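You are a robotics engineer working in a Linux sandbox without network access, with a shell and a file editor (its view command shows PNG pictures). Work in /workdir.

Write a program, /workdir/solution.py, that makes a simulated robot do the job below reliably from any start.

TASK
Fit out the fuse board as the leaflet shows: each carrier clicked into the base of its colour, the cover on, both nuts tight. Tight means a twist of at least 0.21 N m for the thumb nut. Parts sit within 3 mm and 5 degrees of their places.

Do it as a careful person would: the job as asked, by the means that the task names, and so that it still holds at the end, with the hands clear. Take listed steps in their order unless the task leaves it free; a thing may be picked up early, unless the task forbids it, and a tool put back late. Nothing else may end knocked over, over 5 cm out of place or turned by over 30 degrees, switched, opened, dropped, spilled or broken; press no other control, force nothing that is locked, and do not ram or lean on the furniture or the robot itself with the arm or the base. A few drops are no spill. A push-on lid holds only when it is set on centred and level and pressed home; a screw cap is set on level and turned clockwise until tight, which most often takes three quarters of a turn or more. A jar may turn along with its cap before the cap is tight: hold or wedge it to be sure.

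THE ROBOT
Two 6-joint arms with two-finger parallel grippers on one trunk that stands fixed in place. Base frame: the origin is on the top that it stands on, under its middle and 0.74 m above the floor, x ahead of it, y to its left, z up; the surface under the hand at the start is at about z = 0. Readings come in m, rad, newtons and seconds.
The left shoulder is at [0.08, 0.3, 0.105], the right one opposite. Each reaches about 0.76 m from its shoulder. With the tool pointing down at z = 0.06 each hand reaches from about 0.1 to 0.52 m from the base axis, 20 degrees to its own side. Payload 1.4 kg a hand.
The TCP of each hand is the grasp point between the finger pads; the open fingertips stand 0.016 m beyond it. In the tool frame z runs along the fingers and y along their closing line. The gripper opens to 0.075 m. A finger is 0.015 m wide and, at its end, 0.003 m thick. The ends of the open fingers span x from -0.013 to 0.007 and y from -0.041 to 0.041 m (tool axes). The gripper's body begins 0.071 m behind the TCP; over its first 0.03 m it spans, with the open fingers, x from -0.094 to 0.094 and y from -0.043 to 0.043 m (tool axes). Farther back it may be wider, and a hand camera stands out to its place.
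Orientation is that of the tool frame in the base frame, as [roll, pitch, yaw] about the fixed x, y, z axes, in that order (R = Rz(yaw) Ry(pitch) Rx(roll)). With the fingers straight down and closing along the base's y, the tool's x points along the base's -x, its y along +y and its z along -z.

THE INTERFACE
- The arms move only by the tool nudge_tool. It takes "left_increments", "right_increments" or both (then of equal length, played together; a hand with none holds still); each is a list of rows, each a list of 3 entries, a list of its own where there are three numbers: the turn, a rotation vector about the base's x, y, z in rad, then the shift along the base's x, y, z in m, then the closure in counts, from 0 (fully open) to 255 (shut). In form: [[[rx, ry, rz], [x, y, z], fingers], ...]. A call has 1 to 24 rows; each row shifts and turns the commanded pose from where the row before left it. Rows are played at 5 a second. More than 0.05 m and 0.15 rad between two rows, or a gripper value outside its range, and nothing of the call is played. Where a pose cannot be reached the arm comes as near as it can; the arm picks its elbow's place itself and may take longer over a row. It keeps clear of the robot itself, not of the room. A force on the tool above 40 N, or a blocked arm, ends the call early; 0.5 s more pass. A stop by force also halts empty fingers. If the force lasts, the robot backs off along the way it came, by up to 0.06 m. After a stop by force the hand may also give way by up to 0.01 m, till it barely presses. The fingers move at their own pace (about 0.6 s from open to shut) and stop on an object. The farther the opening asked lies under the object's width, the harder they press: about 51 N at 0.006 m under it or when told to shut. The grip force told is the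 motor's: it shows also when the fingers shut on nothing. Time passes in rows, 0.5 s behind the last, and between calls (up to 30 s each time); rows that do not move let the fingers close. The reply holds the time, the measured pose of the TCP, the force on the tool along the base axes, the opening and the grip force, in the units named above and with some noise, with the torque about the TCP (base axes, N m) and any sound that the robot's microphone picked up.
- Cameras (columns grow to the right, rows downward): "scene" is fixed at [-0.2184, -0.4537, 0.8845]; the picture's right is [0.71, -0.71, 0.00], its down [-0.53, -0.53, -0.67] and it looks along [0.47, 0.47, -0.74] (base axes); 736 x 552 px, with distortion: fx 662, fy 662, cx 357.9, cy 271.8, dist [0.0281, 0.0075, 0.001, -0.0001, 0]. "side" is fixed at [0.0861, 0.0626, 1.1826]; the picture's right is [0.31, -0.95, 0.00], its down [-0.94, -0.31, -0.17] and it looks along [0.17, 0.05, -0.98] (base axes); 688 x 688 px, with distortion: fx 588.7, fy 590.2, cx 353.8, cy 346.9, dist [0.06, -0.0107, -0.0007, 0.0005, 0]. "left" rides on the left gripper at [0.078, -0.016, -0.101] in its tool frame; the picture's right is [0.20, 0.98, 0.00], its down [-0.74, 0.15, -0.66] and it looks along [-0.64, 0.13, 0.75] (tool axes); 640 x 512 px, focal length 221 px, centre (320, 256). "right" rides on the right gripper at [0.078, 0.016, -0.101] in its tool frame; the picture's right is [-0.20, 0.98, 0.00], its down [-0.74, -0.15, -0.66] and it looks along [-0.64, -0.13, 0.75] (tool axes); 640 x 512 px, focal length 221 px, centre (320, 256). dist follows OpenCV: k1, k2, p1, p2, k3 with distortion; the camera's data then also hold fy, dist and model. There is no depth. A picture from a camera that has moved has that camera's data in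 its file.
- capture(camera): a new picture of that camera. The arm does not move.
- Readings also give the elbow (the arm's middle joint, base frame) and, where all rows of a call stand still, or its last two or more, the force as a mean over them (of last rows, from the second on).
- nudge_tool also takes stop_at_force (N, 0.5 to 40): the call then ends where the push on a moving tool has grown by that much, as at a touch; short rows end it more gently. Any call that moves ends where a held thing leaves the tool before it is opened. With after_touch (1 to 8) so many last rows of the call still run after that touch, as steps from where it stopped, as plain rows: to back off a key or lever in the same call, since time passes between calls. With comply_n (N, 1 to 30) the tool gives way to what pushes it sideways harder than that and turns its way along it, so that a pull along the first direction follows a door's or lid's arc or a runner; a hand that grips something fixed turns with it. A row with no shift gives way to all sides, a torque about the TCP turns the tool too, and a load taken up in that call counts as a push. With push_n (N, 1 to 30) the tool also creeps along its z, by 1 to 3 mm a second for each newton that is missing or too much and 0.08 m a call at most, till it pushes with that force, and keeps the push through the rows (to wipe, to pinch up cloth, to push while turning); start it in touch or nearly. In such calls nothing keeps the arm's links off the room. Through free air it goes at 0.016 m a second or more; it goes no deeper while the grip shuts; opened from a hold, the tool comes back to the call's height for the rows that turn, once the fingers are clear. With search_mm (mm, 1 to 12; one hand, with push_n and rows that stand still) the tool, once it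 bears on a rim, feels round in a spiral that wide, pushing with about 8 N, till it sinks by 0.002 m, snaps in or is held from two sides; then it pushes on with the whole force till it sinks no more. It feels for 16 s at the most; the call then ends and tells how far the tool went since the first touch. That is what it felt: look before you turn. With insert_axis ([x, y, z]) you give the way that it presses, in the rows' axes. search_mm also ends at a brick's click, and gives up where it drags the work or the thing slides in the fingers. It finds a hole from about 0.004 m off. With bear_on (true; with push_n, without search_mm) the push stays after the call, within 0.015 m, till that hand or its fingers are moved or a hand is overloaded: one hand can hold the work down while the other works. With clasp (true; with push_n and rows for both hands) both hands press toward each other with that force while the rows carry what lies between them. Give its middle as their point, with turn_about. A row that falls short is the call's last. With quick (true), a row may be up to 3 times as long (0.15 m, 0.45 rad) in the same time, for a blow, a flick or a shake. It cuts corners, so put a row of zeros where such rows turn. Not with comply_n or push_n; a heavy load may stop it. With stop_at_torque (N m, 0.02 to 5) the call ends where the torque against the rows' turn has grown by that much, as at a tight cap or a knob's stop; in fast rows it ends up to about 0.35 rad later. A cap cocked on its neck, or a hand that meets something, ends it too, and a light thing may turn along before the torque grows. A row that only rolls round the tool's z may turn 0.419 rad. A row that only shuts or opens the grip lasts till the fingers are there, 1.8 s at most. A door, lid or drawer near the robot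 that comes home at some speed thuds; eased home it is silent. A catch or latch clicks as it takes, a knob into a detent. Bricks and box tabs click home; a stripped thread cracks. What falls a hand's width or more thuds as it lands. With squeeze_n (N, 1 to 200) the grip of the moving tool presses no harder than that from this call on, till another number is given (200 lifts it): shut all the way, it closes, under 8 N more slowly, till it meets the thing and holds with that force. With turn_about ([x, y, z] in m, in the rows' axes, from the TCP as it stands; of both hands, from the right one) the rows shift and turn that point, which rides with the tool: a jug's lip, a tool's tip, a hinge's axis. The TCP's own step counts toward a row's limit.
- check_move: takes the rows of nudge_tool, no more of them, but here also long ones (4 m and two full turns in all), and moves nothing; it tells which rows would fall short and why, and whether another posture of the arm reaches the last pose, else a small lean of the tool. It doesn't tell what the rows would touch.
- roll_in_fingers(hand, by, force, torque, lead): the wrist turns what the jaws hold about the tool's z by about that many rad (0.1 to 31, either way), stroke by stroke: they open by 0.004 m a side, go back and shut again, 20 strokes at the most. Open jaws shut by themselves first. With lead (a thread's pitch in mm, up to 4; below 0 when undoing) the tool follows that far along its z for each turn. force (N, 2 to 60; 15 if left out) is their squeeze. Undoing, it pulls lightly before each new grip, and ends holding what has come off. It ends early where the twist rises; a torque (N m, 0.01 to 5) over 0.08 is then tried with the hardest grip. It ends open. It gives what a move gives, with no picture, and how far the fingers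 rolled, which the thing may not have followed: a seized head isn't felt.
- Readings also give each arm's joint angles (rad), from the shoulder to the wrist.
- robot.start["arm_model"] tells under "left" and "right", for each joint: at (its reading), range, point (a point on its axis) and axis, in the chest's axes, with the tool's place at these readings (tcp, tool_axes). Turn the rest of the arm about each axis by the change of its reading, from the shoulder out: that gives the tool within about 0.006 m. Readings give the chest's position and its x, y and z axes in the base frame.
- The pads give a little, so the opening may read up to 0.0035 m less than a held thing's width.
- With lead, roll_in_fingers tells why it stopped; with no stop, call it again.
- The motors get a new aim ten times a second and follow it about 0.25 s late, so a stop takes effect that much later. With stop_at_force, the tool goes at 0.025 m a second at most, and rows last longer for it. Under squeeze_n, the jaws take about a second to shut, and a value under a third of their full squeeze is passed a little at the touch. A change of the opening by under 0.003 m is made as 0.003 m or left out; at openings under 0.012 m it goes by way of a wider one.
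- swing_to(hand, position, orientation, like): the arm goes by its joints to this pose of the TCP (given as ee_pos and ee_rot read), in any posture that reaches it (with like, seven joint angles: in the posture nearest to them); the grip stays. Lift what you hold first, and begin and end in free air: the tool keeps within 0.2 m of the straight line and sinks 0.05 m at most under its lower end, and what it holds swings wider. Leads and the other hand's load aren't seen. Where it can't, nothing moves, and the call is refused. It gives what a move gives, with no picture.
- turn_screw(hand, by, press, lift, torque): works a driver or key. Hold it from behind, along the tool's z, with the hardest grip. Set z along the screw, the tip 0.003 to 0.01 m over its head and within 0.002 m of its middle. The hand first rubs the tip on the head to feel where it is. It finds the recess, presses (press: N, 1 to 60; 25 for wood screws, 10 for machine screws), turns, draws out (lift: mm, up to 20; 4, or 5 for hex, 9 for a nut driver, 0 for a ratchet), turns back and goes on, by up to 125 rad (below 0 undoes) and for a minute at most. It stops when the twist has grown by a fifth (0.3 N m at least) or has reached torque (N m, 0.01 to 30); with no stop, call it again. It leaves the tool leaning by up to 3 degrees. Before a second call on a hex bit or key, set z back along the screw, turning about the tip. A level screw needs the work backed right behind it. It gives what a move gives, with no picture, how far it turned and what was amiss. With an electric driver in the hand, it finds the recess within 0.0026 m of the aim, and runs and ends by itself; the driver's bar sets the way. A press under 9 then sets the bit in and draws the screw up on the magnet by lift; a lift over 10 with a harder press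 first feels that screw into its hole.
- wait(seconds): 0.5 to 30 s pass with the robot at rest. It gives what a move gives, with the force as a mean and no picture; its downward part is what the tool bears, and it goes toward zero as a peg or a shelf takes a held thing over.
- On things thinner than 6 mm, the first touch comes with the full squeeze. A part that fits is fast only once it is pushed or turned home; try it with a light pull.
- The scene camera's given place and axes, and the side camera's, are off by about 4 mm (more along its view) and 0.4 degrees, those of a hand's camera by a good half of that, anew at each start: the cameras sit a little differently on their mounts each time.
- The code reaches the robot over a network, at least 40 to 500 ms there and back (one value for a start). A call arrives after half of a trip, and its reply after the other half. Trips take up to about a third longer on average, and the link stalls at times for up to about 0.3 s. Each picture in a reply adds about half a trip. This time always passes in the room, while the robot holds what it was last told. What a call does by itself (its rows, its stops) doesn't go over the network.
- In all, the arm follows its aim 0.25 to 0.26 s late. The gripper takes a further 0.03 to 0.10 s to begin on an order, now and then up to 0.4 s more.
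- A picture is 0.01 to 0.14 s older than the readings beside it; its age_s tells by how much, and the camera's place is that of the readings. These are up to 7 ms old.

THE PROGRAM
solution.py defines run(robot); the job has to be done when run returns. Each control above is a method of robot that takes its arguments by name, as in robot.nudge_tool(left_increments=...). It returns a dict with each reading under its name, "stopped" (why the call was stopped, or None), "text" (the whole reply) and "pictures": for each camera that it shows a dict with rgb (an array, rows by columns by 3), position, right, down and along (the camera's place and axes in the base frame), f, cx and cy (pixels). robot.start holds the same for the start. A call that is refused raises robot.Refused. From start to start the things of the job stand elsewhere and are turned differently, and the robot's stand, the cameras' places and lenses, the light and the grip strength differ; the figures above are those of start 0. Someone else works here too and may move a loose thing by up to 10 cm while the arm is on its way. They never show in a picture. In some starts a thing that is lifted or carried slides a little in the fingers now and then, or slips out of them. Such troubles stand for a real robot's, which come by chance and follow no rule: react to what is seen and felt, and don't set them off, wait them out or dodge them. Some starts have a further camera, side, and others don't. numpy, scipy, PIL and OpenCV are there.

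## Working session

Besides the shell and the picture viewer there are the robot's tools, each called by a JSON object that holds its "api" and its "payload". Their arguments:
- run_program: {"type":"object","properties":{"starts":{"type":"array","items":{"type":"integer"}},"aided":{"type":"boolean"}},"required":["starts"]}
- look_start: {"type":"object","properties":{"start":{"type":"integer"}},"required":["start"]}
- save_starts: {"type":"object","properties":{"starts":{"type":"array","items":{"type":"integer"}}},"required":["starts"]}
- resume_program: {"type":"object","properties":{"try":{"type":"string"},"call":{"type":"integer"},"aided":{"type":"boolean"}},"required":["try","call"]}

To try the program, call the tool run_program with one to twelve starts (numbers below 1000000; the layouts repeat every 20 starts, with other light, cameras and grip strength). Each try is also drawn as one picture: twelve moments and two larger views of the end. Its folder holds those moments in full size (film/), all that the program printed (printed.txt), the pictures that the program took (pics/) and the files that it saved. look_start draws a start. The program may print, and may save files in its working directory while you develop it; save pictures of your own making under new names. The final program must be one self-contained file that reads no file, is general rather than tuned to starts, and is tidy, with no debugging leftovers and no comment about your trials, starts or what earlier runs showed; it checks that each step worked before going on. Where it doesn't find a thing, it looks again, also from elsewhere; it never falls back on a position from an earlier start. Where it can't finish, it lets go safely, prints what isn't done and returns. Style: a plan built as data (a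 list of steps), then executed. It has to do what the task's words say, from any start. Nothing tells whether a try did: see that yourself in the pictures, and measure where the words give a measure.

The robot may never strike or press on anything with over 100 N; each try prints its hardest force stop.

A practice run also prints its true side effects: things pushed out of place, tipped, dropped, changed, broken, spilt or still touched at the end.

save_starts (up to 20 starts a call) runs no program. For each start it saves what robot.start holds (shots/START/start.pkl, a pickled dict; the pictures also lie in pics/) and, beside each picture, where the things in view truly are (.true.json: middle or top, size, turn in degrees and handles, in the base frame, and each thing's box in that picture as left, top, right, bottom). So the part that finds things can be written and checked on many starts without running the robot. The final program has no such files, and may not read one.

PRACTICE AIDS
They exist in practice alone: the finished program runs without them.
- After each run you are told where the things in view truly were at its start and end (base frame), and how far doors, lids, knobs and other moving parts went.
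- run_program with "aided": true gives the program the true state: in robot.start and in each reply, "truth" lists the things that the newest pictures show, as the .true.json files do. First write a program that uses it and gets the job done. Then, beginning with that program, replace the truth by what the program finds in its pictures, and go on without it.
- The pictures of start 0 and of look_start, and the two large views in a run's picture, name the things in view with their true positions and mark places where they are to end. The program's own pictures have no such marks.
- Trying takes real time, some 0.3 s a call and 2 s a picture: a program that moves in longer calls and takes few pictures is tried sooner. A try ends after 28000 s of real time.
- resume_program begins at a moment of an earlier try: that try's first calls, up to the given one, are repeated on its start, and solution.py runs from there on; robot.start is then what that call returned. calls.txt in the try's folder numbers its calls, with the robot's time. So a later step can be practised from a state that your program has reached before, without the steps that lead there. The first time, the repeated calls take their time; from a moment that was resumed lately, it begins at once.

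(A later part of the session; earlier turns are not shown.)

```bash
cd /workdir/dev && cat src/f_arm.py && cat s5h.py s2.py devhead.py spy.py build.sh
```

```text
# ---------------------------------------------------------------------------- moving an arm

class Trouble(Exception):
    """A step went wrong; it may be tried again."""


def read_pose(reply, name):
    pose = shift(*reply[f'{name}_ee_pos'])
    pose[:3, :3] = Rotation.from_euler('xyz', reply[f'{name}_ee_rot']).as_matrix()
    return pose


class Arm:
    """One arm. Goals are true poses; the aim is what the motors were last told, which friction keeps ahead."""
    BACKLASH = np.array([0.14, 0, 0, 0, 0.08, 0.06]) * DEG
    FRICTION = np.array([0.35, 0.58, 0.52, 0.55, 0.5, 0.36]) * DEG
    STICKING = 0.17 * DEG
    STIFFNESS = np.array([80, 80, 80, 10, 10, 10])

    def __init__(self, robot, name, calibration):
        self.robot, self.name, self.side, self.calibration = robot, name, SIDES[name], calibration
        self.reply = robot.start
        self.aim, self.aim_known = read_pose(self.reply, name), False
        self.mount = inv(self.aim) @ camera_pose(robot.start['pictures'][name])
        self.q = joints_for(self.side, self.aim)
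        self.parked = posture(self.side, -10 * DEG, 0.2, 0.2, 22 * DEG)
        self.told, self.drag, self.bias = np.array([self.q, np.zeros(6)]), np.zeros(6), np.zeros(6)
        self.closure = self.tries = 0
        self.load = self.hold = self.held_by = None
        self.heard = ''

    @property
    def pose(self):
        return self.calibration.hand(self.side, self.q)

    @property
    def opening(self):
        return self.reply[f'{self.name}_width']

    def solids(self, q=None):
        q = self.q if q is None else q
        offsets, seat = self.calibration.errors(self.side, q)
        return arm_solids(self.side, q + offsets, self.opening, seat)

    def load_balls(self):
        return self.load.kind.balls(self.hold) if self.load else NO_BALLS

    def call(self, control, **arguments):
        self.reply = getattr(self.robot, control)(**arguments)
        self.heard += self.reply['text']
        motors = joints_for(self.side, read_pose(self.reply, self.name))
        self.q = np.clip(self.q, motors - self.BACKLASH, motors + self.BACKLASH)
        self.carry_load()
        return self.reply

    def carry_load(self):
        if self.load:
            self.load.pose = self.pose @ self.hold

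    def find_aim(self):
        """After a stop the aim is only roughly known: set it anew, to where the hand is."""
        if not self.aim_known:
            try:
                here = read_pose(self.reply, self.name)
                self.call('swing_to', hand=self.name, position=list(self.reply[f'{self.name}_ee_pos']),
                          orientation=list(self.reply[f'{self.name}_ee_rot']),
                          like=list(self.reply[f'{self.name}_joint angles']))
                self.aim, self.aim_known = here, True
            except self.robot.Refused:
                pass

    def send(self, aims, **options):
        """Play these aims as rows; tells whether all of them were played."""
        rows, previous = [], self.aim
        for aim in aims:
            step = aim[:3, 3] - previous[:3, 3]
            spin = Rotation.from_matrix(aim[:3, :3] @ previous[:3, :3].T).as_rotvec()
            count = int(max(norm(step) / 0.048, norm(spin) / 0.145)) + 1
            rows += [[list(spin / count), list(step / count), self.closure]] * count
            previous = aim
        for first in range(0, len(rows), 24):
            reply = self.call('nudge_tool', **{f'{self.name}_increments': rows[first:first + 24]}, **options)
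            if reply['stopped'] or 'out of reach' in reply['text']:
                self.aim, self.aim_known = read_pose(reply, self.name), False
                return False
        self.aim = previous
        if 'push_n' in options or 'comply_n' in options:
            self.aim, self.aim_known = read_pose(self.reply, self.name), False
        return True

    def follow(self, path, leans=np.zeros((1, 6)), **options):
        """Go through these joint readings, each joint's aim ahead by its friction, and by its lean if it is to push."""
        if not np.isfinite(path).all():
            raise Trouble('a pose is out of reach')
        aims, self.told = [], np.array([path[-1], leans[-1]])
        for q, step in zip(path + leans, np.diff(path, axis=0, prepend=[self.q])):
            self.drag = np.clip(self.drag + step / self.STICKING, -1, 1)
            aims.append(np.clip(q + self.bias + self.drag * self.FRICTION, LOWEST - 0.1, HIGHEST + 0.02))
        return self.send(tool_pose(self.side, np.array(aims)), **options)

    def straight_to(self, goal, pace):
        """The joint readings on a straight way, by so much a row at the most."""
        distance, angle = gap(self.pose, goal)
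        return self.calibration.readings_for(self.side, line(self.pose, goal, int(max(distance, angle / 4) / pace) + 1))

    def run_free(self, path, **options):
        """Follow a path where nothing should be in the way, and learn from where it ends."""
        if not self.follow(path, **options):
            raise Trouble(f'the {self.name} hand was stopped')
        self.bias = np.clip(self.bias + 0.2 * (path[-1] - self.q), -DEG, DEG)

    def move(self, goal, pace=0.02, **options):
        self.run_free(self.straight_to(goal, pace), **options)

    def glide(self, goal):
        """Go to these joint readings by the joints, easing off and in."""
        tips = tool_pose(self.side, np.linspace(self.q, goal, 9))
        distance, angle = (steps.sum() for steps in gap(tips[:-1], tips[1:]))
        count = min(int(max(distance / 0.03, angle / 0.09, abs(goal - self.q).max() / 0.09)) + 2, 48)
        shares = (1 - np.cos(np.arange(1, count + 1) * np.pi / count)) / 2
        self.bias *= 0.3
        self.run_free(self.q + shares[:, None] * (goal - self.q))

    def lift(self, height):
        """Go straight up, as far as that is within reach."""
        path = self.straight_to(shift(z=height) @ self.pose, 0.008)
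        self.run_free(np.r_[[self.q], path[slack(path) > -0.02]])

    def settle(self, goal, within=1.2 * MM, tries=3):
        for _ in range(tries):
            distance, angle = gap(self.pose, goal)
            if distance < within and angle < 8 * within:
                break
            self.move(goal, pace=0.008)

    def press(self, stages, **options):
        """Use the soft joints as a spring. A stage is a pose, the force to push with, its point, and so many rows."""
        rows = [self.told]
        for goal, force, point, count in stages:
            q = self.calibration.readings_for(self.side, goal)
            links = link_poses(self.side, q)
            lean = joint_torques(links, put(links[-1] @ inv(goal), point), force) / self.STIFFNESS
            rows += list(np.linspace(rows[-1], (q, lean), count + 1)[1:])
        return self.follow(*np.swapaxes(rows[1:], 0, 1), **options)

    def relax(self):
        """Stop pushing, and stay."""
        self.find_aim()
        self.drag *= 0
        self.follow(np.array([self.q]))

    def grip(self, opening, force=None):
        """Open to this width or, with a force, close on what lies between the fingers."""
        self.closure = int(np.clip(round(255 * (1 - opening / FULL_OPENING)), 0, 255))
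        self.send([self.aim], squeeze_n=force or 200)

    def view_from(self, pose, opening, picture=None):
        """What the hand's camera takes in with the tool at this pose."""
        own_solids = moved(inv(self.mount), grown(hand_solids(opening), 2 * MM))
        return View(picture or self.robot.start['pictures'][self.name], pose @ self.mount, own_solids)

    def picture(self):
        return self.view_from(self.pose, self.opening, self.robot.capture(camera=self.name)['pictures'][self.name])


def tn(name='thumb nut'):
    T=RB.truth['things'] if isinstance(RB.truth,dict) else RB.truth
    return ' '.join('%s y%s t%s'%(t['centre'],t['yaw'],t['tilt']) for t in T if t['name']==name and t['centre'][2]>.05)
def state(W,arm,tag,pic=True):
    if pic: arm.picture()
    r=arm.reply; q=joints_for(arm.side,arm.aim); qm=joints_for(arm.side,read_pose(r,arm.name))
    print(tag,RB.n,'est',(put(inv(W.board),(arm.pose@arm.hold)[:3,3])*1e3).round(1),'yaw %.1f'%(heading(arm.pose@DOWN)/DEG),'F',r[arm.name+'_contact_force'],'T',r[arm.name+'_ft_torque'],'w%.1f g%s'%(arm.opening*1e3,r[arm.name+'_gripper_force']),'lag',((q-qm)/DEG).round(1),tn() if pic else '')
def swing(W,arm,tool,c,a0,a1,step=7,push=0,**o):
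    angles=np.linspace(a0,a1,int(abs(a1-a0)/step)+2)[1:]*DEG
    poses=along(c)@turn('z',angles)@along(-c)@tool
    return arm.press([(p,(0,0,-push),c,1) for p in poses],**o)

STEPS=range(13); Job.ATTEMPTS=2
_fetch=Hands.fetch
def fetch(s,st):
    if not any(a.load for a in s.world.arms): checkpoint(s.world,RB,st.name)
    arm=_fetch(s,st); checkpoint(s.world,RB,st.name); return arm
Hands.fetch=fetch
def run(robot):
    global RB
    RB=rb=Logged(robot)
    try:
        W,tag=restore(rb) if CK else (World(rb),None)
        J=Job(W); todo=[PLAN[i] for i in STEPS]
        if not CK: J.attempt('look',J.look_over); print('board',W.board[:2,3],heading(W.board)/DEG,rb.last['t'],[str(t) for t in W.things])
        else: todo=todo[[st.name for st in todo].index(tag):]
        while todo and J.attempt('!!'+todo[0].name,J.fit,todo[0]): todo.pop(0)
        say('left',[st.name for st in todo])
    except Exception as e: print(traceback.format_exc()); say(repr(e))
    finally: rb.save()

import pickle, time, builtins
say=builtins.print; OUT=open('out.txt','w')
def print(*a,**k): say(*a,file=OUT,flush=True)
def tw(v): return np.r_[v[:3]*1e3,np.degrees(v[3:])].round(2)
np.set_printoptions(precision=4,suppress=True,linewidth=200)
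class Logged:
    def __init__(s,robot):
        s.r=robot; s.start=robot.start; s.Refused=robot.Refused; s.log=[('start',{},s.slim(robot.start))]; s.last=robot.start; s.start0=s.log[0][2]; s.n=0; s.truth=robot.start.get('truth')
    def slim(s,r): return {**r,'pictures':{c:{k:v for k,v in p.items() if k!='rgb'} for c,p in r.get('pictures',{}).items()}}
    def __getattr__(s,name):
        def call(**k):
            try: r=getattr(s.r,name)(**k)
            except s.Refused as e:
                s.log.append((name,k,{'refused':str(e)})); print('   REFUSED',name,str(e)[:200]); raise
            s.n+=1; s.log.append((name,k,s.slim(r)))
            if 'truth' in r: s.truth=r['truth']
            if 't' in r: s.last=r
            extra=[l for l in r['text'].split('\n') if l and not l.startswith(('stops so far','left_','right_','chest','t:','left joints','right joints'))] if name!='capture' else []
            if extra: print('   [%d %.0fs]'%(s.n,s.last['t']),' | '.join(extra)[:330])
            return r
        return call
    def save(s): pickle.dump(s.log,open('log.pkl','wb'))
def part_pose(t):
    c=np.array(t['centre']); T=shift(*c)@turn('z',t['yaw']*DEG)
    if t['name']=='fuse base': return T@turn('z',90*DEG)
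    if t['name']=='fuse carrier':
        if t['tilt']<20: return T@shift(z=.007)@turn('z',90*DEG)
        return T@turn('y',t['tilt']*DEG)@shift(z=.0068)@turn('z',90*DEG)
    return T

import traceback, base64
KINDS={k.name:k for k in (BASE,CARRIER,BODY,NUT,COVER,HOLDER)}
def checkpoint(W,rb,tag):
    C=W.calibration
    st=dict(tag=tag,start=rb.start0,n=rb.n,cal=(C.board_guess,C.state,C.covariance,C.posture),
      things=[{**vars(t),'kind':t.kind.name,'taken_for':t.taken_for and t.taken_for.name} for t in W.things],
      arms=[{**{k:v for k,v in vars(a).items() if k not in('robot','calibration','reply')},'load':a.load and W.things.index(a.load),'held_by':a.load and GRIPS[a.load.kind].index(a.held_by)} for a in W.arms])
    pickle.dump(st,open('ck_%d.pkl'%rb.n,'wb')); print('== %s t=%.0f call %d'%(tag,rb.last['t'],rb.n),flush=True)
def restore(rb):
    st=pickle.loads(base64.b64decode(CK)); now=rb.start; rb.start0=st['start']; rb.n=st['n']
    rb.start={**st['start'],'pictures':{c:{**p,'rgb':np.zeros((512,640,3),np.uint8)} for c,p in st['start']['pictures'].items()}}
    W=World(rb); C=W.calibration; C.board_guess,C.state,C.covariance,C.posture=st['cal']; W.unseen=NO_SOLIDS
    W.things=[Thing(**{**t,'kind':KINDS[t['kind']],'taken_for':KINDS.get(t['taken_for'])}) for t in st['things']]
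    for a,d in zip(W.arms,st['arms']):
        vars(a).update(d); a.reply=now if 'left_width' in now else rb.wait(seconds=.5)
        if d['load'] is not None: a.load=W.things[d['load']]; a.held_by=GRIPS[a.load.kind][d['held_by']]
    return W,st['tag']

import traceback
def spy(cls,name,fmt):
    f=getattr(cls,name)
    def g(s,*a,**k):
        r=f(s,*a,**k); print(' ',name[:4],fmt(s,r,*a),flush=True); return r
    setattr(cls,name,g)
def truth_near(W,thing):
    T=RB.truth['things'] if isinstance(RB.truth,dict) else RB.truth
    if not T: return ''
    t=min(T,key=lambda t:norm(np.array(t['centre'])-thing.pose[:3,3])); return '%s %s y%s t%s'%(t['name'][-5:],t['centre'],t['yaw'],t['tilt'])
def dsc(p): return '%s%s%d:%.2f'%(p.arm.name[0],'s' if p.grip.final else 'e' if p.grip.width>.04 else 'x',round(p.grip.pitch/DEG),p.ease) if p.arm else 'NONE'
_conv=convincing; LAST=[None]
def convincing(f,k,**o): LAST[0]=f; ALL.append(f); return _conv(f,k,**o)
ALL=[]
fq=lambda:'s%.2f c%.2f n%d'%(LAST[0].support,LAST[0].colour,LAST[0].count)
cap=lambda:'%d#%d'%(RB.n,sum(l[0]=='capture' for l in RB.log))
spy(Planner,'pick',lambda s,r:'%s %s %s'%(s.thing,s.thing.pose[:3,3].round(3),dsc(r)))
spy(Scout,'locate',lambda s,r,v,t,*a:'%s bf%d %s %s %s'%(cap(),v.board_found,fq(),t.pose[:3,3].round(4),truth_near(s.world,t)))
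spy(Scout,'measure_hold',lambda s,r,a,v:'%s bf%d %s hold %s w%.1f rel %s %s'%(cap(),v.board_found,'/'.join('%.0f'%(100*f.support) for f in ALL[-3:]),tw(untwist(a.hold@a.held_by.tool)),a.opening*1e3,(put(inv(s.world.board),a.load.pose[:3,3])*1e3).round(1),truth_near(s.world,a.load)))
spy(Fitter,'offset',lambda s,r,*a:'%.1f %.1f %.1f'%(r[0]*1e3,r[1]*1e3,r[2]/DEG))

_rec=Hands.recover
def rec(s): print(''.join(l for l in traceback.format_exc().splitlines(True) if 'File' in l).replace('  File "solution.py", ','').replace('\n',' <')); _rec(s)
Hands.recover=rec
#!/bin/sh
# usage: [CK=run/ck_N.pkl] build.sh [extra dev files]
cd /workdir/dev; cat src/*.py "$@" > /workdir/solution.py
if [ $# -gt 0 ]; then if [ -n "$CK" ]; then echo "CK='$(base64 -w0 ../runs/$CK)'"; else echo "CK=None"; fi >> /workdir/solution.py; fi
python -m py_compile /workdir/solution.py && wc -l /workdir/solution.py
```

```bash
cd /workdir/dev && cat src/j_planning.py src/k_handling.py
```

```text
# ---------------------------------------------------------------------------- choosing grips

@dataclass(eq=False)
class Grip:
    """A way to hold a thing, in the thing's frame: the tool's pose over one of its faces.

    In a final grip the thing can be fitted; one that passes on leaves room for the other hand's final grip.
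    """
    face: np.ndarray
    pitch: float
    tool: np.ndarray
    depth: float
    width: float
    final: bool
    passes_on: bool

    @property
    def up(self):
        return self.face[:3, 2]


def grips_over(face, top, depth, width, final=True, passes_on=False):
    """Grips at all pitches. A face has z outward and y along the closing line; the fingertips reach so deep under its top."""
    for pitch in np.arange(-36, 61, 6) * DEG:
        tool = tool_down(0, pitch)
        pad, *tips = put(tool, [(0, 0, 0.012), (-FINGER_FRONT, 0, 0.016), (FINGER_FRONT, 0, 0.016)])
        tool = face @ shift(-pad[0], 0, top - depth - min(tip[2] for tip in tips)) @ tool
        yield Grip(face, pitch, tool, depth, width, final, passes_on)


def block_grips(size, depth_from_top):
    """By the sides, by the ends or, with a finger between a carrier's blades, by the top and the bottom."""
    for face in twist(np.c_[np.zeros((24, 3)), Rotation.create_group('O').as_rotvec()]).round():
        _, width, height = abs(size @ face[:3, :3])
        from_top, (by_ends, by_sides, _) = face[2, 2] == 1, face[:3, 1] != 0
        if by_ends or by_sides:
            yield from grips_over(face, height / 2, depth_from_top if from_top else 0.0175, width,
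                                  from_top and by_sides, by_ends and not from_top)
        elif face[1, 2]:
            for depth in (0.014, 0.009):
                yield from (grip for grip in grips_over(face, height / 2, depth, width, False) if grip.pitch >= 0)


HALF_TURNS = turn('z', np.array([0, np.pi]))
ALL_ROUND = turn('z', np.arange(0, 360, 15) * DEG)
GRIPS = {
    BASE: list(block_grips(BASE_SIZE, 0.012)),
    CARRIER: list(block_grips(CARRIER_SIZE, 0.0175)),
    NUT: [grip for face in ALL_ROUND for grip in grips_over(face, NUT_HEIGHT / 2, 0.0125, 2 * NUT_RADIUS)],
    COVER: [grip for face in HALF_TURNS @ turn('z', np.pi / 2) for grip in grips_over(face, HANDLE[2][1], 0.014, 2 * HANDLE[0][1])],
}


@dataclass
class Pick:
    """How to take a thing, and how easy that is: 1 with room and reach to spare, 0 with none."""
    ease: float
    arm: Arm = None
    grip: Grip = None
    opening: float = None


@dataclass
class HandOver:
    """Where and how the other hand takes the thing over."""
    pose: np.ndarray
    taker: Arm
    grip: Grip
    opening: float


def way_in(tool, up, rises=(0.005, 0.017, 0.03, 0.03, 0.025), backs=(0, 0, 0, 0.02, 0.05)):
    """The tool's poses on its way to a grip, from just short of it out to where the hand first looks."""
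    lifts = along(np.array(rises)[:, None] * np.array(up)[..., None, :])
    return lifts @ tool[..., None, :, :] @ shift(z=-np.array(backs))


def way_down(tool, height):
    """The tool's poses on the way down to where it sets a thing, from just short of that up to this height."""
    return way_in(tool, (0, 0, 1), np.linspace(0.005, height, 3), (0, 0, 0))


class Planner:
    """Finds how a thing can get to its place: in one grip, by way of the other hand, or laid down on the way."""
    SPARE_ROOM = 0.008
    SPARE_SLACK = 0.2
    GOOD = 0.5
    LEAST = 0.1

    def __init__(self, world, thing, step=None, mishaps=()):
        self.world, self.thing, self.step, self.mishaps = world, thing, step, mishaps
        self.grips = GRIPS[thing.kind]
        self.solids = {arm: world.obstacles(arm, [thing], world.other(arm).parked) for arm in world.arms}
        for name in ('final_ease', 'onward', 'ease_from_spot'):
            setattr(self, name, functools.cache(getattr(self, name)))

    def reach(self, arm, paths):
        """The readings along paths of tool poses, and how easily the arm reaches them."""
        q = self.world.calibration.readings_for(arm.side, paths)
        return q, np.minimum(slack(q).min(-1) / self.SPARE_SLACK, 1)

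    def space(self, arm, q, opening, spare=SPARE_ROOM):
        return ramp(self.world.room(arm, q, self.solids[arm], opening).min(), -0.003, spare)

    def opening_for(self, arm, q, grip):
        """The ease of taking a thing along these readings, and the opening that is best for it."""
        best = -np.inf, None
        for opening in np.minimum(grip.width + np.array([0.022, 0.016, 0.011]), FULL_OPENING):
            ease = min((opening - grip.width) / 0.018, 1)
            if ease > best[0]:
                best = max(best, (min(ease, self.space(arm, q, opening)), opening), key=first)
        return best

    def fitting_eases(self, arm, tool, width):
        """For each of the ways round that the thing may sit, how easily an arm fits it with its tool so on it."""
        q, reach = self.reach(arm, way_down(self.step.places(self.world) @ tool, self.step.hover))
        eases = [min(ease, self.space(arm, path, width + 0.004, spare=0.004)) if ease > 0 else 0 for path, ease in zip(q, reach)]
        return np.min([np.roll(eases, k) for k in range(-self.step.sweep, self.step.sweep + 1)], 0)

    def final_ease(self, arm, pitch):
        """How easily an arm fits the thing, held at this pitch; it sees best at a moderate one."""
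        grip = next(grip for grip in self.grips if grip.final and grip.pitch == pitch)
        return self.fitting_eases(arm, grip.tool, grip.width).max() * (1 - 0.5 * abs(pitch - 20 * DEG))

    def onward(self, arm, grip):
        """How easily the thing gets to its place from this grip, and the hand-over that it takes for that."""
        best = self.final_ease(arm, grip.pitch) if grip.final else 0, None
        if grip.passes_on:
            taker = self.world.other(arm)
            finals = [(self.final_ease(taker, final.pitch), final) for final in self.grips if final.final]
            for ease, final in sorted(finals, key=first, reverse=True)[:8]:
                if ease > best[0] + 0.1:
                    meeting_ease, hand_over = self.meeting(arm, grip, taker, final)
                    best = max(best, (0.95 * min(ease, meeting_ease), hand_over), key=first)
        return best

    def meeting(self, giver, given, taker, taken):
        """The best place in the air for one hand to take the thing from the other."""
        opening, coming = taken.width + 0.022, way_in(taken.tool, taken.up)
        leaving = given.tool @ shift(z=-np.array([0, 0.015, 0.03, 0.05]))
        apart = min(clearance(put_balls(poses, hand_balls(arm.side, round(width / MM))),
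                              moved(tool, join(hand_solids(other_width), wrist_solids(-arm.side)))).min()
                    for arm, poses, width, tool, other_width in ((taker, coming, opening, given.tool, given.width),
                                                                 (giver, leaving, given.width, taken.tool, taken.width)))
        best, random, count = (0, None), np.random.default_rng(0), 3000
        if apart < 0.003:
            return best
        spots = along(random.uniform((0.2, -0.15, 0.07), (0.42, 0.15, 0.25), (count, 3)))
        yaw, pitch, roll = random.uniform((-40, -30, -60), (130, 80, 60), (count, 3)).T * DEG
        poses = spots @ tool_down(-taker.side * yaw, pitch) @ turn('x', roll) @ inv(taken.tool)
        slacks = np.minimum(slack(joints_for(giver.side, poses @ given.tool)), slack(joints_for(taker.side, poses @ taken.tool)))
        for pose in poses[np.argsort(poses[:, 2, 3] - np.minimum(slacks, 0.3) - poses[:, 0, 3] / 2)[:24]]:
            (giving, reach), (taking, reach_too) = self.reach(giver, pose @ leaving), self.reach(taker, pose @ coming)
            ease = min(reach, reach_too, apart / self.SPARE_ROOM)
            for arm, q, other, other_q in ((giver, giving, taker, taking[0]), (taker, taking, giver, giving[0])):
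                if ease > best[0] + 0.05:
                    solids = join(self.world.scenery(arm, [self.thing]), other.solids(other_q)[:3])
                    ease = min(ease, ramp(self.world.room(arm, q, solids, opening).min(), 0.015, 0.035))
            if ease > best[0] + 0.05:
                best = ease, HandOver(pose, taker, taken, opening)
        return best

    def best_pick(self, pose, onward):
        """The easiest way to take the thing from this pose and to go on with it."""
        grips, offers = [grip for grip in self.grips if pose[2, :3] @ grip.up > 0.6], []
        paths = pose @ way_in(np.array([grip.tool for grip in grips]), [grip.up for grip in grips])
        for arm in self.world.arms:
            for grip, path, q, reach in zip(grips, paths, *self.reach(arm, paths)):
                tried = sum(who is arm and np.less(gap(tool, path[0]), (0.04, 0.25)).all() for who, tool in self.mishaps)
                liking = 0.5 ** tried * (1 - 0.2 * abs(grip.pitch - 15 * DEG)) * ramp(grip.depth, 0.005, 0.012)
                offers.append((reach, liking, arm, grip, q))
        best = Pick(0)
        for reach, liking, arm, grip, q in sorted(offers, key=lambda offer: -offer[0] * offer[1]):
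            needed = (best.ease + 0.04) / liking
            if reach > needed and (onward != self.onward or grip.final or grip.passes_on):
                space, opening = self.opening_for(arm, q, grip)
                if space > needed:
                    rest, _ = onward(arm, grip)
                    if rest > needed:
                        best = Pick(liking * min(reach, space, rest), arm, grip, opening)
        return best

    def spots(self):
        """Free places on the bench where the thing could lie, and a bound on how easy it is to go on from each."""
        thing, world, count = self.thing, self.world, 1200
        rests = QUARTER_TURNS[thing.kind is CARRIER:] if thing.is_block else np.eye(4)[None]
        rests = shift(z=-put(rests, thing.kind.points)[..., 2].min(1)) @ rests
        x, y, yaw = world.random.uniform((0.12, -0.45, -np.pi), (0.42, 0.45, np.pi), (count, 3)).T
        poses = shift(x, y) @ turn('z', yaw) @ rests[np.arange(count) % len(rests)]
        solids = join(world.scenery(world.arms[0], [thing]), foot_solids(1))
        free = distances(put(poses, thing.kind.points[::4]), solids).min(1)
        poses, bound = poses[free > 0.015], ramp(free, 0, 0.04)[free > 0.015]
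        if self.step:
            reach = np.zeros(len(poses))
            for arm, grip in itertools.product(world.arms, self.grips[::2]):
                if grip.final and self.onward(arm, grip)[0] > self.LEAST or grip.passes_on and abs(grip.pitch) < 0.3 and any(
                        self.final_ease(world.other(arm), other.pitch) > self.LEAST for other in self.grips if other.final):
                    slacks = slack(joints_for(arm.side, poses @ along(0.03 * grip.up) @ grip.tool)) / 0.3
                    reach = np.maximum(reach, np.minimum(slacks, 1 if grip.final else 0.8) * (poses[:, 2, :3] @ grip.up > 0.6))
            bound = np.minimum(bound, reach)
        return poses, bound * (1 - 0.5 * norm(poses[:, :2, 3] - (0.28, world.board[1, 3] / 2), axis=1))

    def ease_from_spot(self, k):
        return self.best_pick(self.spots[0][k], self.onward).ease if self.step else 1

    def laying(self, arm, grip):
        """The best place for an arm to lay the thing down from this grip, and how easy that is."""
        (poses, bound), best, tool = self.spots, (0, None), grip.tool
        q, reach = self.reach(arm, way_down(poses @ tool, 0.04))
        bound = np.minimum(bound, reach) * ((poses @ tool)[:, 2, 2] < -0.45)
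        for k in np.argsort(-bound)[:12]:
            if bound[k] > best[0] + 0.15:
                ease = min(bound[k], self.space(arm, q[k], grip.width + 0.012))
                if ease > best[0] + 0.15:
                    best = max(best, (min(ease, self.ease_from_spot(k)), poses[k]), key=first)
        return best

    def rather(self, ease_by_laying, ease):
        """Whether the way by a place on the bench is worth its while."""
        return ease_by_laying > ease + 0.2 or ease < self.LEAST

    def pick(self):
        """The best way for the thing; with no step, the best way to lay it elsewhere."""
        best = self.best_pick(self.thing.pose, self.onward) if self.step else Pick(0)
        if best.ease < self.GOOD:
            other = self.best_pick(self.thing.pose, self.laying)
            if self.rather(other.ease, best.ease):
                return other
        return best


# ---------------------------------------------------------------------------- taking things and laying them down

class Hands:
    """Takes things, passes them from hand to hand and lays them down."""
    TOUCH = 15

    def __init__(self, world, scout):
        self.world, self.scout = world, scout
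        self.mishaps = []

    def readings(self, arm, tool):
        return self.world.calibration.readings_for(arm.side, tool)

    def fetch(self, step):
        """Get the step's thing into a hand that can fit it, and tell which."""
        for _ in range(10):
            arm = next((arm for arm in self.world.arms if arm.load), None)
            if arm is None:
                self.take(step)
            elif self.go_on(arm, step):
                return arm
        raise Trouble('it could not be taken')

    def take(self, step):
        thing = self.scout.find(step.kind, step.colour)
        pick = Planner(self.world, thing, step, self.mishaps).pick()
        if pick.ease < Planner.LEAST:
            self.make_room(thing)
        else:
            self.pick_up(thing, pick, lambda: self.scout.find(step.kind, step.colour) is thing)

    def go_on(self, arm, step):
        """Tell whether a hand can fit what it holds; if not, pass that on or lay it down."""
        thing, grip = arm.load, replace(arm.held_by, tool=inv(arm.hold))
        planner = Planner(self.world, thing, step if (thing.kind, thing.colour) == (step.kind, step.colour) else None)
        ease, hand_over = planner.onward(arm, grip) if planner.step and arm.tries < 3 else (0, None)
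        arm.tries += 1
        if ease < Planner.GOOD:
            other_ease, spot = planner.laying(arm, grip)
            if planner.rather(other_ease, ease):
                if spot is None:
                    raise Trouble(f'there is no place for the {thing}')
                self.put_down(arm, spot)
                return False
        if hand_over:
            self.hand_over(arm, hand_over)
        return not hand_over

    def recover(self):
        """After a trouble: note what has left the fingers, and get the hands clear."""
        for arm in self.world.arms:
            arm.call('wait', seconds=0.5)
            if arm.load and arm.opening < arm.held_by.width - 0.006:
                self.world.lose(arm.load)
                arm.load = None
            with contextlib.suppress(Trouble):
                arm.find_aim()
                if self.world.room(arm, arm.q, self.world.scenery(arm), arm.opening, arm.load_balls()) < 0.012:
                    arm.lift(0.025)

    def make_room(self, thing):
        """There is no way to take a thing: move its nearest neighbour that can be moved, or else look again."""
        near = [(distances(thing.middle, other.solids), other) for other in self.world.things
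                if other.loose and other.kind in GRIPS and other is not thing]
        for distance, other in sorted(near, key=first):
            pick = Planner(self.world, other, mishaps=self.mishaps).pick() if distance < 0.07 else Pick(0)
            if pick.ease >= Planner.LEAST:
                return self.pick_up(other, pick)
        self.mishaps.clear()
        self.scout.look_at(thing.middle[None], 0.22, subject=thing)

    def pick_up(self, thing, pick, still_wanted=lambda: True):
        """Take a thing off the bench, unless a close look shows that the plan was wrong."""
        arm, grip, planned = pick.arm, pick.grip, (thing.kind, thing.pose)
        way = way_in(grip.tool, grip.up)
        self.mishaps.append((arm, thing.pose @ way[0]))
        self.scout.bring(arm, self.readings(arm, thing.pose @ way[-1]))
        arm.grip(pick.opening)
        self.scout.inspect(arm, thing)
        planner = Planner(self.world, thing)
        q, reach = planner.reach(arm, thing.pose @ way)
        space, opening = planner.opening_for(arm, q, grip) if reach > 0 else (0, None)
        if still_wanted() and thing.kind is planned[0] and gap(planned[1], thing.pose)[1] < 0.4 and space > pick.ease / 3:
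            arm.grip(opening)
            self.close_in(arm, thing, grip)
            arm.lift(0.03)
            self.scout.measure_hold(arm, self.scout.glance(arm))
        self.mishaps.pop()

    def close_in(self, arm, thing, grip):
        """From where the hand first looks, bring the fingers round a thing and shut them."""
        arm.move(thing.pose @ along(0.028 * grip.up) @ grip.tool, pace=0.012)
        hand = arm.pose
        view = self.scout.glance(arm)
        thing.pose = arm.pose @ inv(hand) @ thing.pose
        if not self.scout.locate(view, thing, self.scout.hiding(arm, thing)):
            if thing.loose:
                self.world.lose(thing)
            raise Trouble(f'the {thing} is not where it was')
        start, goal = thing.pose @ along(0.024 * grip.up) @ grip.tool, thing.pose @ grip.tool
        arm.settle(start, 1.5 * MM, 2)
        try:
            arm.move(goal, pace=0.006, stop_at_force=self.TOUCH)
            arm.settle(goal, 1.5 * MM, 2)
            if gap(arm.pose, goal)[0] > 0.006:
                raise Trouble(f'the fingers do not get round the {thing}')
            arm.grip(0)
            if abs(arm.opening + 0.001 - grip.width) > 0.004:
                arm.grip(min(grip.width + 0.012, FULL_OPENING))
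                raise Trouble(f'the fingers did not shut on the {thing}')
        except Trouble:
            arm.find_aim()
            arm.move(start, pace=0.008)
            raise
        arm.load, arm.hold, arm.held_by, thing.loose = thing, inv(arm.pose) @ thing.pose, grip, False
        arm.tries = 0

    def hand_over(self, giver, plan):
        world, thing, taker, grip = self.world, giver.load, plan.taker, plan.grip
        self.scout.bring(giver, self.readings(giver, plan.pose @ inv(giver.hold)))
        self.scout.measure_hold(giver, self.scout.glance(giver))
        giver.settle(plan.pose @ inv(giver.hold), 3 * MM, 1)
        taker.grip(plan.opening)
        world.travel(taker, self.readings(taker, thing.pose @ way_in(grip.tool, grip.up)[-1]))
        view = self.scout.glance(taker)
        if not self.scout.locate(view, thing, self.scout.hiding(taker, thing), 6, 2.5):
            raise Trouble(f'the {thing} is not seen in the other hand')
        self.close_in(taker, thing, grip)
        self.let_go(giver, 0.02)
        giver.move(giver.pose @ shift(z=-0.05), pace=0.012)
        self.scout.measure_hold(taker, self.scout.glance(taker))

    def let_go(self, arm, by):
        width, arm.load = arm.held_by.width, None
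        arm.grip(min(width + by, FULL_OPENING))

    def put_down(self, arm, pose):
        thing = arm.load
        self.scout.bring(arm, self.readings(arm, shift(z=0.04) @ pose @ inv(arm.hold)))
        self.scout.measure_hold(arm, self.scout.glance(arm))
        arm.follow(arm.straight_to(shift(z=-0.002) @ pose @ inv(arm.hold), 0.006), stop_at_force=self.TOUCH)
        arm.find_aim()
        self.let_go(arm, 0.012)
        thing.pose, thing.loose, thing.clarity = pose, True, 1.0
        arm.lift(0.04)
```

```bash
cd /workdir/dev && cat src/h_world.py src/i_looking.py
```

```text
# ---------------------------------------------------------------------------- the bench as it is known

class World:
    """The arms, the board and the things that have been seen; it knows where there is room."""
    BEFORE_LOOKING = join(box((0.13, 1), (-1, 1), (0, 0.07)), box((0.52, 1), (-1, 1), (0, 1)))
    BODY_ROOM = 0.018
    TRAVEL_ROOMS = 0.025, 0.016, 0.01

    def __init__(self, robot):
        self.robot = robot
        self.calibration = Calibration()
        self.arms = [Arm(robot, name, self.calibration) for name in SIDES]
        self.things, self.eyes, self.lost_at = [], [], []
        self.unseen = self.BEFORE_LOOKING[:1]
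        self.random = np.random.default_rng(0)

    @property
    def board(self):
        return self.calibration.board()

    def other(self, arm):
        return self.arms[self.arms[0] is arm]

    def fixed_solids(self):
        if self.calibration.board_guess is None:
            return self.BEFORE_LOOKING
        return moved(self.board, join(BOARD.solids, bench_solids()))

    def thing_solids(self, without=()):
        return join(*[thing.solids for thing in self.things if thing not in without])

    def scenery(self, arm, without=()):
        """All that an arm could run into, but for the arms, its own load and the table."""
        plate, column = foot_solids(-arm.side)
        robot = join([plate], grown(join([column], MAST), self.BODY_ROOM))
        return join(self.fixed_solids(), self.unseen, self.thing_solids([arm.load, *without]), robot)

    def obstacles(self, arm, without=(), other_q=None):
        return join(self.scenery(arm, without), self.other(arm).solids(other_q))

    def screens(self, arm, without=()):
        """What may hide something from a hand's camera, but for the board and the hand itself."""
        other = self.other(arm)
        return join(moved(self.board, bench_solids()), self.thing_solids(without), MAST, foot_solids(1), foot_solids(-1),
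                    grown(other.solids(), -0.002))

    def resting_places(self):
        """Points on the bench and on the holder where a loose thing may lie."""
        bench = grid((-0.02, 0.75), self.board[1, 3] + np.array([-0.64, 0.64]), 0.005)
        bench = bench[distances(put(inv(self.board), bench), box(*PANEL[:2], (-1, 1))) > 0]
        on_holder = [put(thing.pose, grid(*HOLDER.boxes[0][:2], 0.005) + (0, 0, HOLDER.boxes[0][2][1]))
                     for thing in self.things if thing.kind is HOLDER]
        return np.concatenate([bench, *on_holder])

    def notice(self, view, screens):
        """Bring the list of things up to date with a picture: the big ones first, as they hide small ones."""
        eye = view.pose[:3, 3]
        self.eyes.append(eye)
        for wanted in ([(HOLDER, 'dark'), (COVER, 'cream')], [(NUT, 'brass')] + [(BODY, colour) for colour in COLOURS]):
            sought = [thing for thing in self.things if thing.loose and thing.colour in [colour for _, colour in wanted]]
            firm = [thing.solids for thing in self.things
                    if not thing.loose or thing.kind in (HOLDER, COVER) and thing not in sought]
            solids = join(screens, moved(self.board, BOARD.solids), *firm)
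            places = self.resting_places()
            seen = [self.enter(sighting, view, solids)
                    for sighting in sightings(view, wanted, places[norm(places - eye, axis=1) < 0.6], solids)]
            for thing in sought:
                if thing not in seen and thing in self.things:
                    self.miss(thing, view, join(solids, self.thing_solids([thing])))

    def enter(self, sighting, view, solids):
        """List a sighting, as a thing that is known already or as a new one."""
        single = sighting.kind in (COVER, HOLDER)
        rivals = [thing for thing in self.things if thing.loose and (
            thing.kind is sighting.kind if single else norm(thing.middle - sighting.middle) < 0.028)]
        thing = next((thing for thing in rivals if thing.colour == sighting.colour), sighting)
        thing.seen_at(sighting.pose, view, solids)
        if thing is sighting and any(rival.clarity > thing.clarity for rival in rivals):
            return None
        self.things = [thing] + [other for other in self.things if other not in rivals and not (
            single and other.loose and hidden(other.eye, other.middle[None], thing.solids)[0])]
        return thing

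    def miss(self, thing, view, solids):
        """A picture that should show a thing does not: strike it out if its colour is gone too, else doubt it."""
        clarity = thing.clarity_in(view, solids)
        around = thing.middle + np.c_[circle(0.03, 8), np.zeros(8)]
        if clarity > min(0.5, 0.7 * thing.clarity) and view.shows(around).all():
            thing.clarity *= 0.7
            if thing.fit_in(view, solids, 4, 2, 1, 4).colour < 0.3 or thing.clarity < 0.2:
                self.things.remove(thing)

    def lose(self, thing):
        """Strike out a thing that is gone, and note where to look for it first."""
        if thing in self.things:
            self.things.remove(thing)
        self.lost_at = [thing.middle * (1, 1, 0) + (0, 0, 0.03)] * 3

    def room(self, arm, q, solids, opening, load=NO_BALLS):
        """How near the arm, its hand and the balls of a load come to anything, at these joint readings."""
        offsets, seat = self.calibration.errors(arm.side, q)
        links = link_poses(arm.side, q + offsets)
        hand = put_balls(links[-1] @ seat, np.r_[hand_balls(arm.side, round(opening / MM)), load])
        balls = np.concatenate([hand, arm_balls(arm.side, q + offsets)], -2)
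        return np.minimum.reduce([clearance(balls, join(solids, TABLE)), clearance(hand, foot_solids(arm.side)),
                                  clearance(put_balls(inv(links[1]), hand), UPPER_ARM)])

    def route(self, arm, goal, solids, wanted_room):
        """Postures to pass on the way to these joint readings: the shortest free way among random ones, if any."""
        def room(q):
            return self.room(arm, q, solids, arm.opening, arm.load_balls())

        def free(a, b):
            path = np.linspace(a, b, int(abs(b - a).max() / 0.04) + 3)
            tips = tool_pose(arm.side, path)[:, :3, 3]
            needed = [end_room - MM + 10 * wanted_room * norm(tips - tip, axis=1) for end_room, tip in zip(end_rooms, end_tips)]
            needed = np.minimum(np.minimum(*needed), wanted_room)
            return all((room(path[k::3]) >= needed[k::3]).all() for k in (1, 2, 0))

        ends = np.array([arm.q, goal])
        end_rooms, end_tips = room(ends), tool_pose(arm.side, ends)[:, :3, 3]
        if free(*ends):
            return [goal]
        rises = shift(z=np.array([[0.025], [0.05], [0.08], [0.12]]))
        tools = tool_pose(arm.side, np.linspace(*ends, 4))
        raised = joints_for(arm.side, np.r_[rises @ tools, tools @ inv(rises)]).reshape(-1, 6)
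        scattered = self.random.uniform(ends.min(0), ends.max(0), (80, 6)) + self.random.normal(0, 0.25, (80, 6))
        scattered[::2, 1:4] = self.random.normal((-0.1, 1.6, 1.1), 0.25, (40, 3))
        stops = np.r_[raised, scattered, self.random.normal(ends, 0.2, (30, 2, 6)).reshape(-1, 6)]
        stops = stops[slack(stops) > 0.03]
        stops = np.r_[ends, stops[room(stops) > 0.6 * wanted_room]]
        places = np.c_[stops, 8 * tool_pose(arm.side, stops)[:, :3, 3]]
        cost, checked = norm(places[:, None] - places, axis=2) + 0.5, set()
        for _ in range(200):
            way, before = [0], dijkstra(cost, indices=1, return_predecessors=True)[1]
            while way[-1] != 1 and before[way[-1]] >= 0:
                way.append(before[way[-1]])
            if way[-1] != 1:
                break
            for leg in zip(way, way[1:]):
                if leg not in checked and not free(*stops[list(leg)]):
                    cost[leg] = cost[leg[::-1]] = np.inf
                    break
                checked.add(leg)
            else:
                return list(stops[way[1:]])
        return []

    def travel(self, arm, goal):
        """Take an arm, and what it holds, through free air to these joint readings."""
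        if slack(goal) < -0.02:
            raise Trouble('a pose is out of reach')
        arm.find_aim()
        routes = (self.route(arm, goal, self.obstacles(arm), room) for room in self.TRAVEL_ROOMS)
        stops = next(filter(None, routes), None)
        if not stops:
            raise Trouble('there is no free way')
        for stop in stops:
            arm.glide(stop)


# ---------------------------------------------------------------------------- looking around

class Scout:
    """Takes the hands' cameras to where they see what is wanted, and tells the world what they saw."""

    def __init__(self, world):
        self.world = world

    def park(self, arm):
        self.world.travel(arm, arm.parked)

    def bring(self, arm, q):
        """Take one arm to these readings, once the other one is out of its way."""
        other = self.world.other(arm)
        if abs(other.q - other.parked).max() > 0.1:
            self.park(other)
        self.world.travel(arm, q)

    def glance(self, arm):
        """Take a picture and, if it shows the board, learn from it where the hand is."""
        world, view = self.world, arm.picture()
        view.board_found = world.calibration.learn(arm.side, arm.q, view, BOARD, world.screens(arm))
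        arm.carry_load()
        return view

    def look(self, arm):
        view = self.glance(arm)
        self.world.notice(view, self.world.screens(arm, without=self.world.things))
        return view

    def hiding(self, arm, thing):
        """All that may hide a thing from a hand's camera, but for the hand itself."""
        return join(self.world.screens(arm, without=[thing]), moved(self.world.board, BOARD.solids))

    def inspect(self, arm, thing):
        """From close by, find just how a loose thing lies (it may stand on its blades or lean), and what is around it."""
        world, view = self.world, self.glance(arm)
        solids, ray = self.hiding(arm, thing), thing.middle - view.pose[:3, 3]
        shape = (BODY if thing.is_block else thing.kind).shape(thing.colour)
        fits = [(replace(thing, pose=along(ray * rise / ray[2]) @ thing.pose).fit_in(view, solids, 6, 5, tilt, 5, shape), doubt)
                for rise, tilt, doubt in ((0, 2, 0), (0.012, 2, 0.04), (-0.012, 2, 0.04), (0.003, 9, 0.06))]
        found = max(fits, key=lambda offer: offer[0].support + 0.3 * offer[0].colour - offer[1])[0]
        seen = convincing(found, thing.kind)
        if seen:
            if abs(found.pose[2, 3] - thing.pose[2, 3]) > 0.008:
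                thing.votes = np.zeros((2, 4))
            thing.clarity = 0
            thing.seen_at(found.pose, view, solids)
            level, leaning = (replace(thing, pose=pose).fit_in(view, solids, 3, 3, tilt, 2)
                              for pose, tilt in ((levelled(thing.pose), 1.5), (thing.pose, 5)))
            thing.pose = (leaning if leaning.support > level.support + 0.06 else level).pose
            if abs(thing.pose[2, :3]).max() > np.cos(5 * DEG):
                hand = arm.pose
                world.calibration.learn_level(arm.side, arm.q, thing.foot)
                thing.pose, view.pose = arm.pose @ inv(hand) @ [thing.pose, view.pose]
            thing.clarity, thing.loose = 1.3, False
        else:
            world.lose(thing)
        world.notice(view, world.screens(arm, without=world.things))
        thing.loose = True
        if not seen:
            raise Trouble(f'the {thing} is not where it was')

    def locate(self, view, thing, solids, mm=2.0, degrees=1.5):
        """Refine the pose of a thing that is known about this well; tells whether the picture shows it there."""
        found = thing.fit_in(view, solids, mm, mm, degrees, degrees)
        seen = convincing(found, thing.kind, by_colour=thing.loose)
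        if seen:
            thing.pose = found.pose
        return seen or found.colour > 0.4

    def measure_hold(self, arm, view):
        """See how the load sits in the fingers: it can have slid along them, but not across."""
        thing, grip = arm.load, arm.held_by
        hold = twist(untwist(arm.hold @ grip.tool) * (1, 0, 1, 0, 1, 0)) @ inv(grip.tool)
        solids, best = self.hiding(arm, thing), (0, None)
        for mm, degrees, liking in ((0.8, 0.5, 0.09), (2.5, 1.5, 0.03), (7, 7, 0)):
            doubt = respread(spread((mm, min(mm, 1.5), mm), (0.6, degrees, 0.6)), hold)
            found = fit(view, thing.shape, arm.pose @ hold, doubt, solids, search=mm > 1)
            if convincing(found, thing.kind, by_colour=False):
                best = max(best, (found.support + 0.3 * found.colour + liking, found.pose), key=first)
        if not best[0]:
            raise Trouble(f'the {thing} is not seen in the hand')
        arm.hold = inv(arm.pose) @ best[1]
        arm.carry_load()

    def find(self, kind, colour):
        """The loose thing of this kind and colour; if none is known for sure, the bench is looked over again."""
        def alike():
            return [thing for thing in self.world.things if thing.loose and thing.colour == colour]

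        def enough():
            return len(alike()) > (kind is BASE) or any(thing.lead_as(kind) > 8 for thing in alike())

        while self.world.lost_at and not enough():
            with contextlib.suppress(Trouble):
                self.look_at(self.world.lost_at.pop() + np.c_[circle(0.06, 8), np.zeros(8)], 0.24)
        for _ in range(3):
            if not enough():
                self.survey(enough)
        if not alike():
            raise Trouble(f'no {colour} {kind.name} was found')
        best = max(alike(), key=lambda thing: thing.lead_as(kind) + thing.clarity)
        for thing in alike():
            if thing.is_block:
                thing.taken_for = kind if thing is best else None
                thing.decide()
        return best

    def lock_on(self):
        """Find the board, and from it where each hand truly is."""
        world = self.world
        for arm in world.arms:
            arm.grip(0.004)
            self.park(arm)
        for swing, arm in itertools.product((40, 20, 60, 0), world.arms):
            self.bring(arm, posture(arm.side, swing * DEG, 0.27, 0.2, 30 * DEG))
            found = find_board(arm.picture(), world.other(arm).solids())
            if found.support > 0.7 and found.count > 300 and found.colour > 0.55:
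                world.calibration.board_guess = shift(*found.pose[:2, 3]) @ turn('z', heading(found.pose))
                break
        else:
            raise Trouble('the board was not found')
        for arm in (arm, world.other(arm)):
            found = 0
            for distance in (0.34, 0.3, 0.26, 0.36, 0.3, 0.26, 0.3):
                if found < 3:
                    found += self.look_at(put(world.board, skin(*LEGEND, (0.045, 0.045), 0.05)), distance, [arm]).board_found
            if not found:
                raise Trouble(f'the {arm.name} hand does not see the board')

    def look_at(self, points, distance, arms=None, subject=None):
        """Take a picture of these points from about this far, and from elsewhere than the last ones."""
        world, middle, offers = self.world, points.mean(0), []
        for arm in arms or world.arms:
            count, random = 600, world.random
            outward = np.arctan2(middle[1] - arm.side * SHOULDER[1], middle[0] - SHOULDER[0])
            tools = tool_down(outward + random.normal(0, 35 * DEG, count), random.uniform(-20, 55, count) * DEG)
            tools = tools @ turn('x', random.normal(0, 8 * DEG, count))
            ahead = np.c_[-random.uniform(0.05, 0.35, count), random.normal(0, 0.2, count), np.ones(count)]
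            sights = np.einsum('nij,nj->ni', tools[:, :3, :3], ahead / norm(ahead, axis=1, keepdims=True))
            eyes = middle - sights * distance * random.uniform(0.9, 1.3, (count, 1))
            tools[:, :3, 3] = eyes - put(tools, arm.mount[:3, 3])
            q = world.calibration.readings_for(arm.side, tools)
            novelty = norm(eyes[:, None] - np.reshape([np.ones(3)] + world.eyes[-4:], (-1, 3)), axis=2).min(1)
            merit = (ramp(novelty, 0, 0.5 * distance) - sights[:, 2] - 1.5 * norm(eyes - middle, axis=1) / distance
                     - 0.08 * norm(q - arm.q, axis=1))
            offers += [(merit[k], arm, q[k], tools[k]) for k in np.flatnonzero(slack(q) > 0.08)]
        screens = join(world.fixed_solids(), world.thing_solids([subject]))
        screens = screens[[distances(points, solid[None]).min() > 0 for solid in screens]]
        for _, arm, q, tool in sorted(offers, key=lambda offer: -offer[0]):
            if (arm.view_from(tool, arm.opening).shows(points, screens).mean() > 0.7
                    and world.room(arm, q, world.obstacles(arm, other_q=world.other(arm).parked), arm.opening) > 0.02):
                self.bring(arm, q)
                return self.look(arm)
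        raise Trouble('there is no place to look from')

    def survey(self, enough=lambda: False):
        """Look over the bench, view by view, till all of it has been seen well or enough has been found."""
        world, fixed = self.world, self.world.fixed_solids()
        for arm in world.arms:
            self.park(arm)
            arm.grip(0.004)
        places = grid((0.02, 0.7), (-0.72, 0.72), 0.03) + (0, 0, 0.02)
        places = places[(distances(places, join(fixed, MAST)) > 0.005) & (abs(places[:, 1] - world.board[1, 3]) < 0.62)]
        offers = []
        for arm in world.arms:
            swing, reach, pitch = world.random.uniform((-100 * DEG, 0.15, 5 * DEG), (100 * DEG, 0.4, 40 * DEG), (120, 3)).T
            q = posture(arm.side, swing, reach, world.random.uniform(0.14, 0.22, 120), pitch)
            q = q[slack(q) > 0.05]
            obstacles = world.obstacles(arm, other_q=world.other(arm).parked)
            for q in q[world.room(arm, q, obstacles, arm.opening) > 0.03]:
                view = arm.view_from(world.calibration.hand(arm.side, q), arm.opening)
                sights = view.pose[:3, 3] - places
                far = norm(sights, axis=1)
                seen = view.shows(places, join(fixed, MAST, foot_solids(arm.side))) & view.shows(places + (0, 0, 0.03))
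                offers.append((arm, q, seen * ramp(far, 0.55, 0.3) * ramp(sights[:, 2] / far, 0.45, 0.75)))
        wanted, chosen = np.full(len(places), 1.5), []
        while len(chosen) < 20:
            arm, q, sight = max(offers, key=lambda offer: np.minimum(offer[2], wanted) @ wanted)
            if np.minimum(sight, wanted) @ wanted < 4:
                break
            wanted = np.maximum(wanted - sight, 0)
            chosen.append((arm, q))
        for arm, q in sorted(chosen, key=lambda offer: (offer[0].side, offer[1][0])):
            if enough():
                break
            self.bring(arm, q)
            self.look(arm)
        world.unseen = NO_SOLIDS
```

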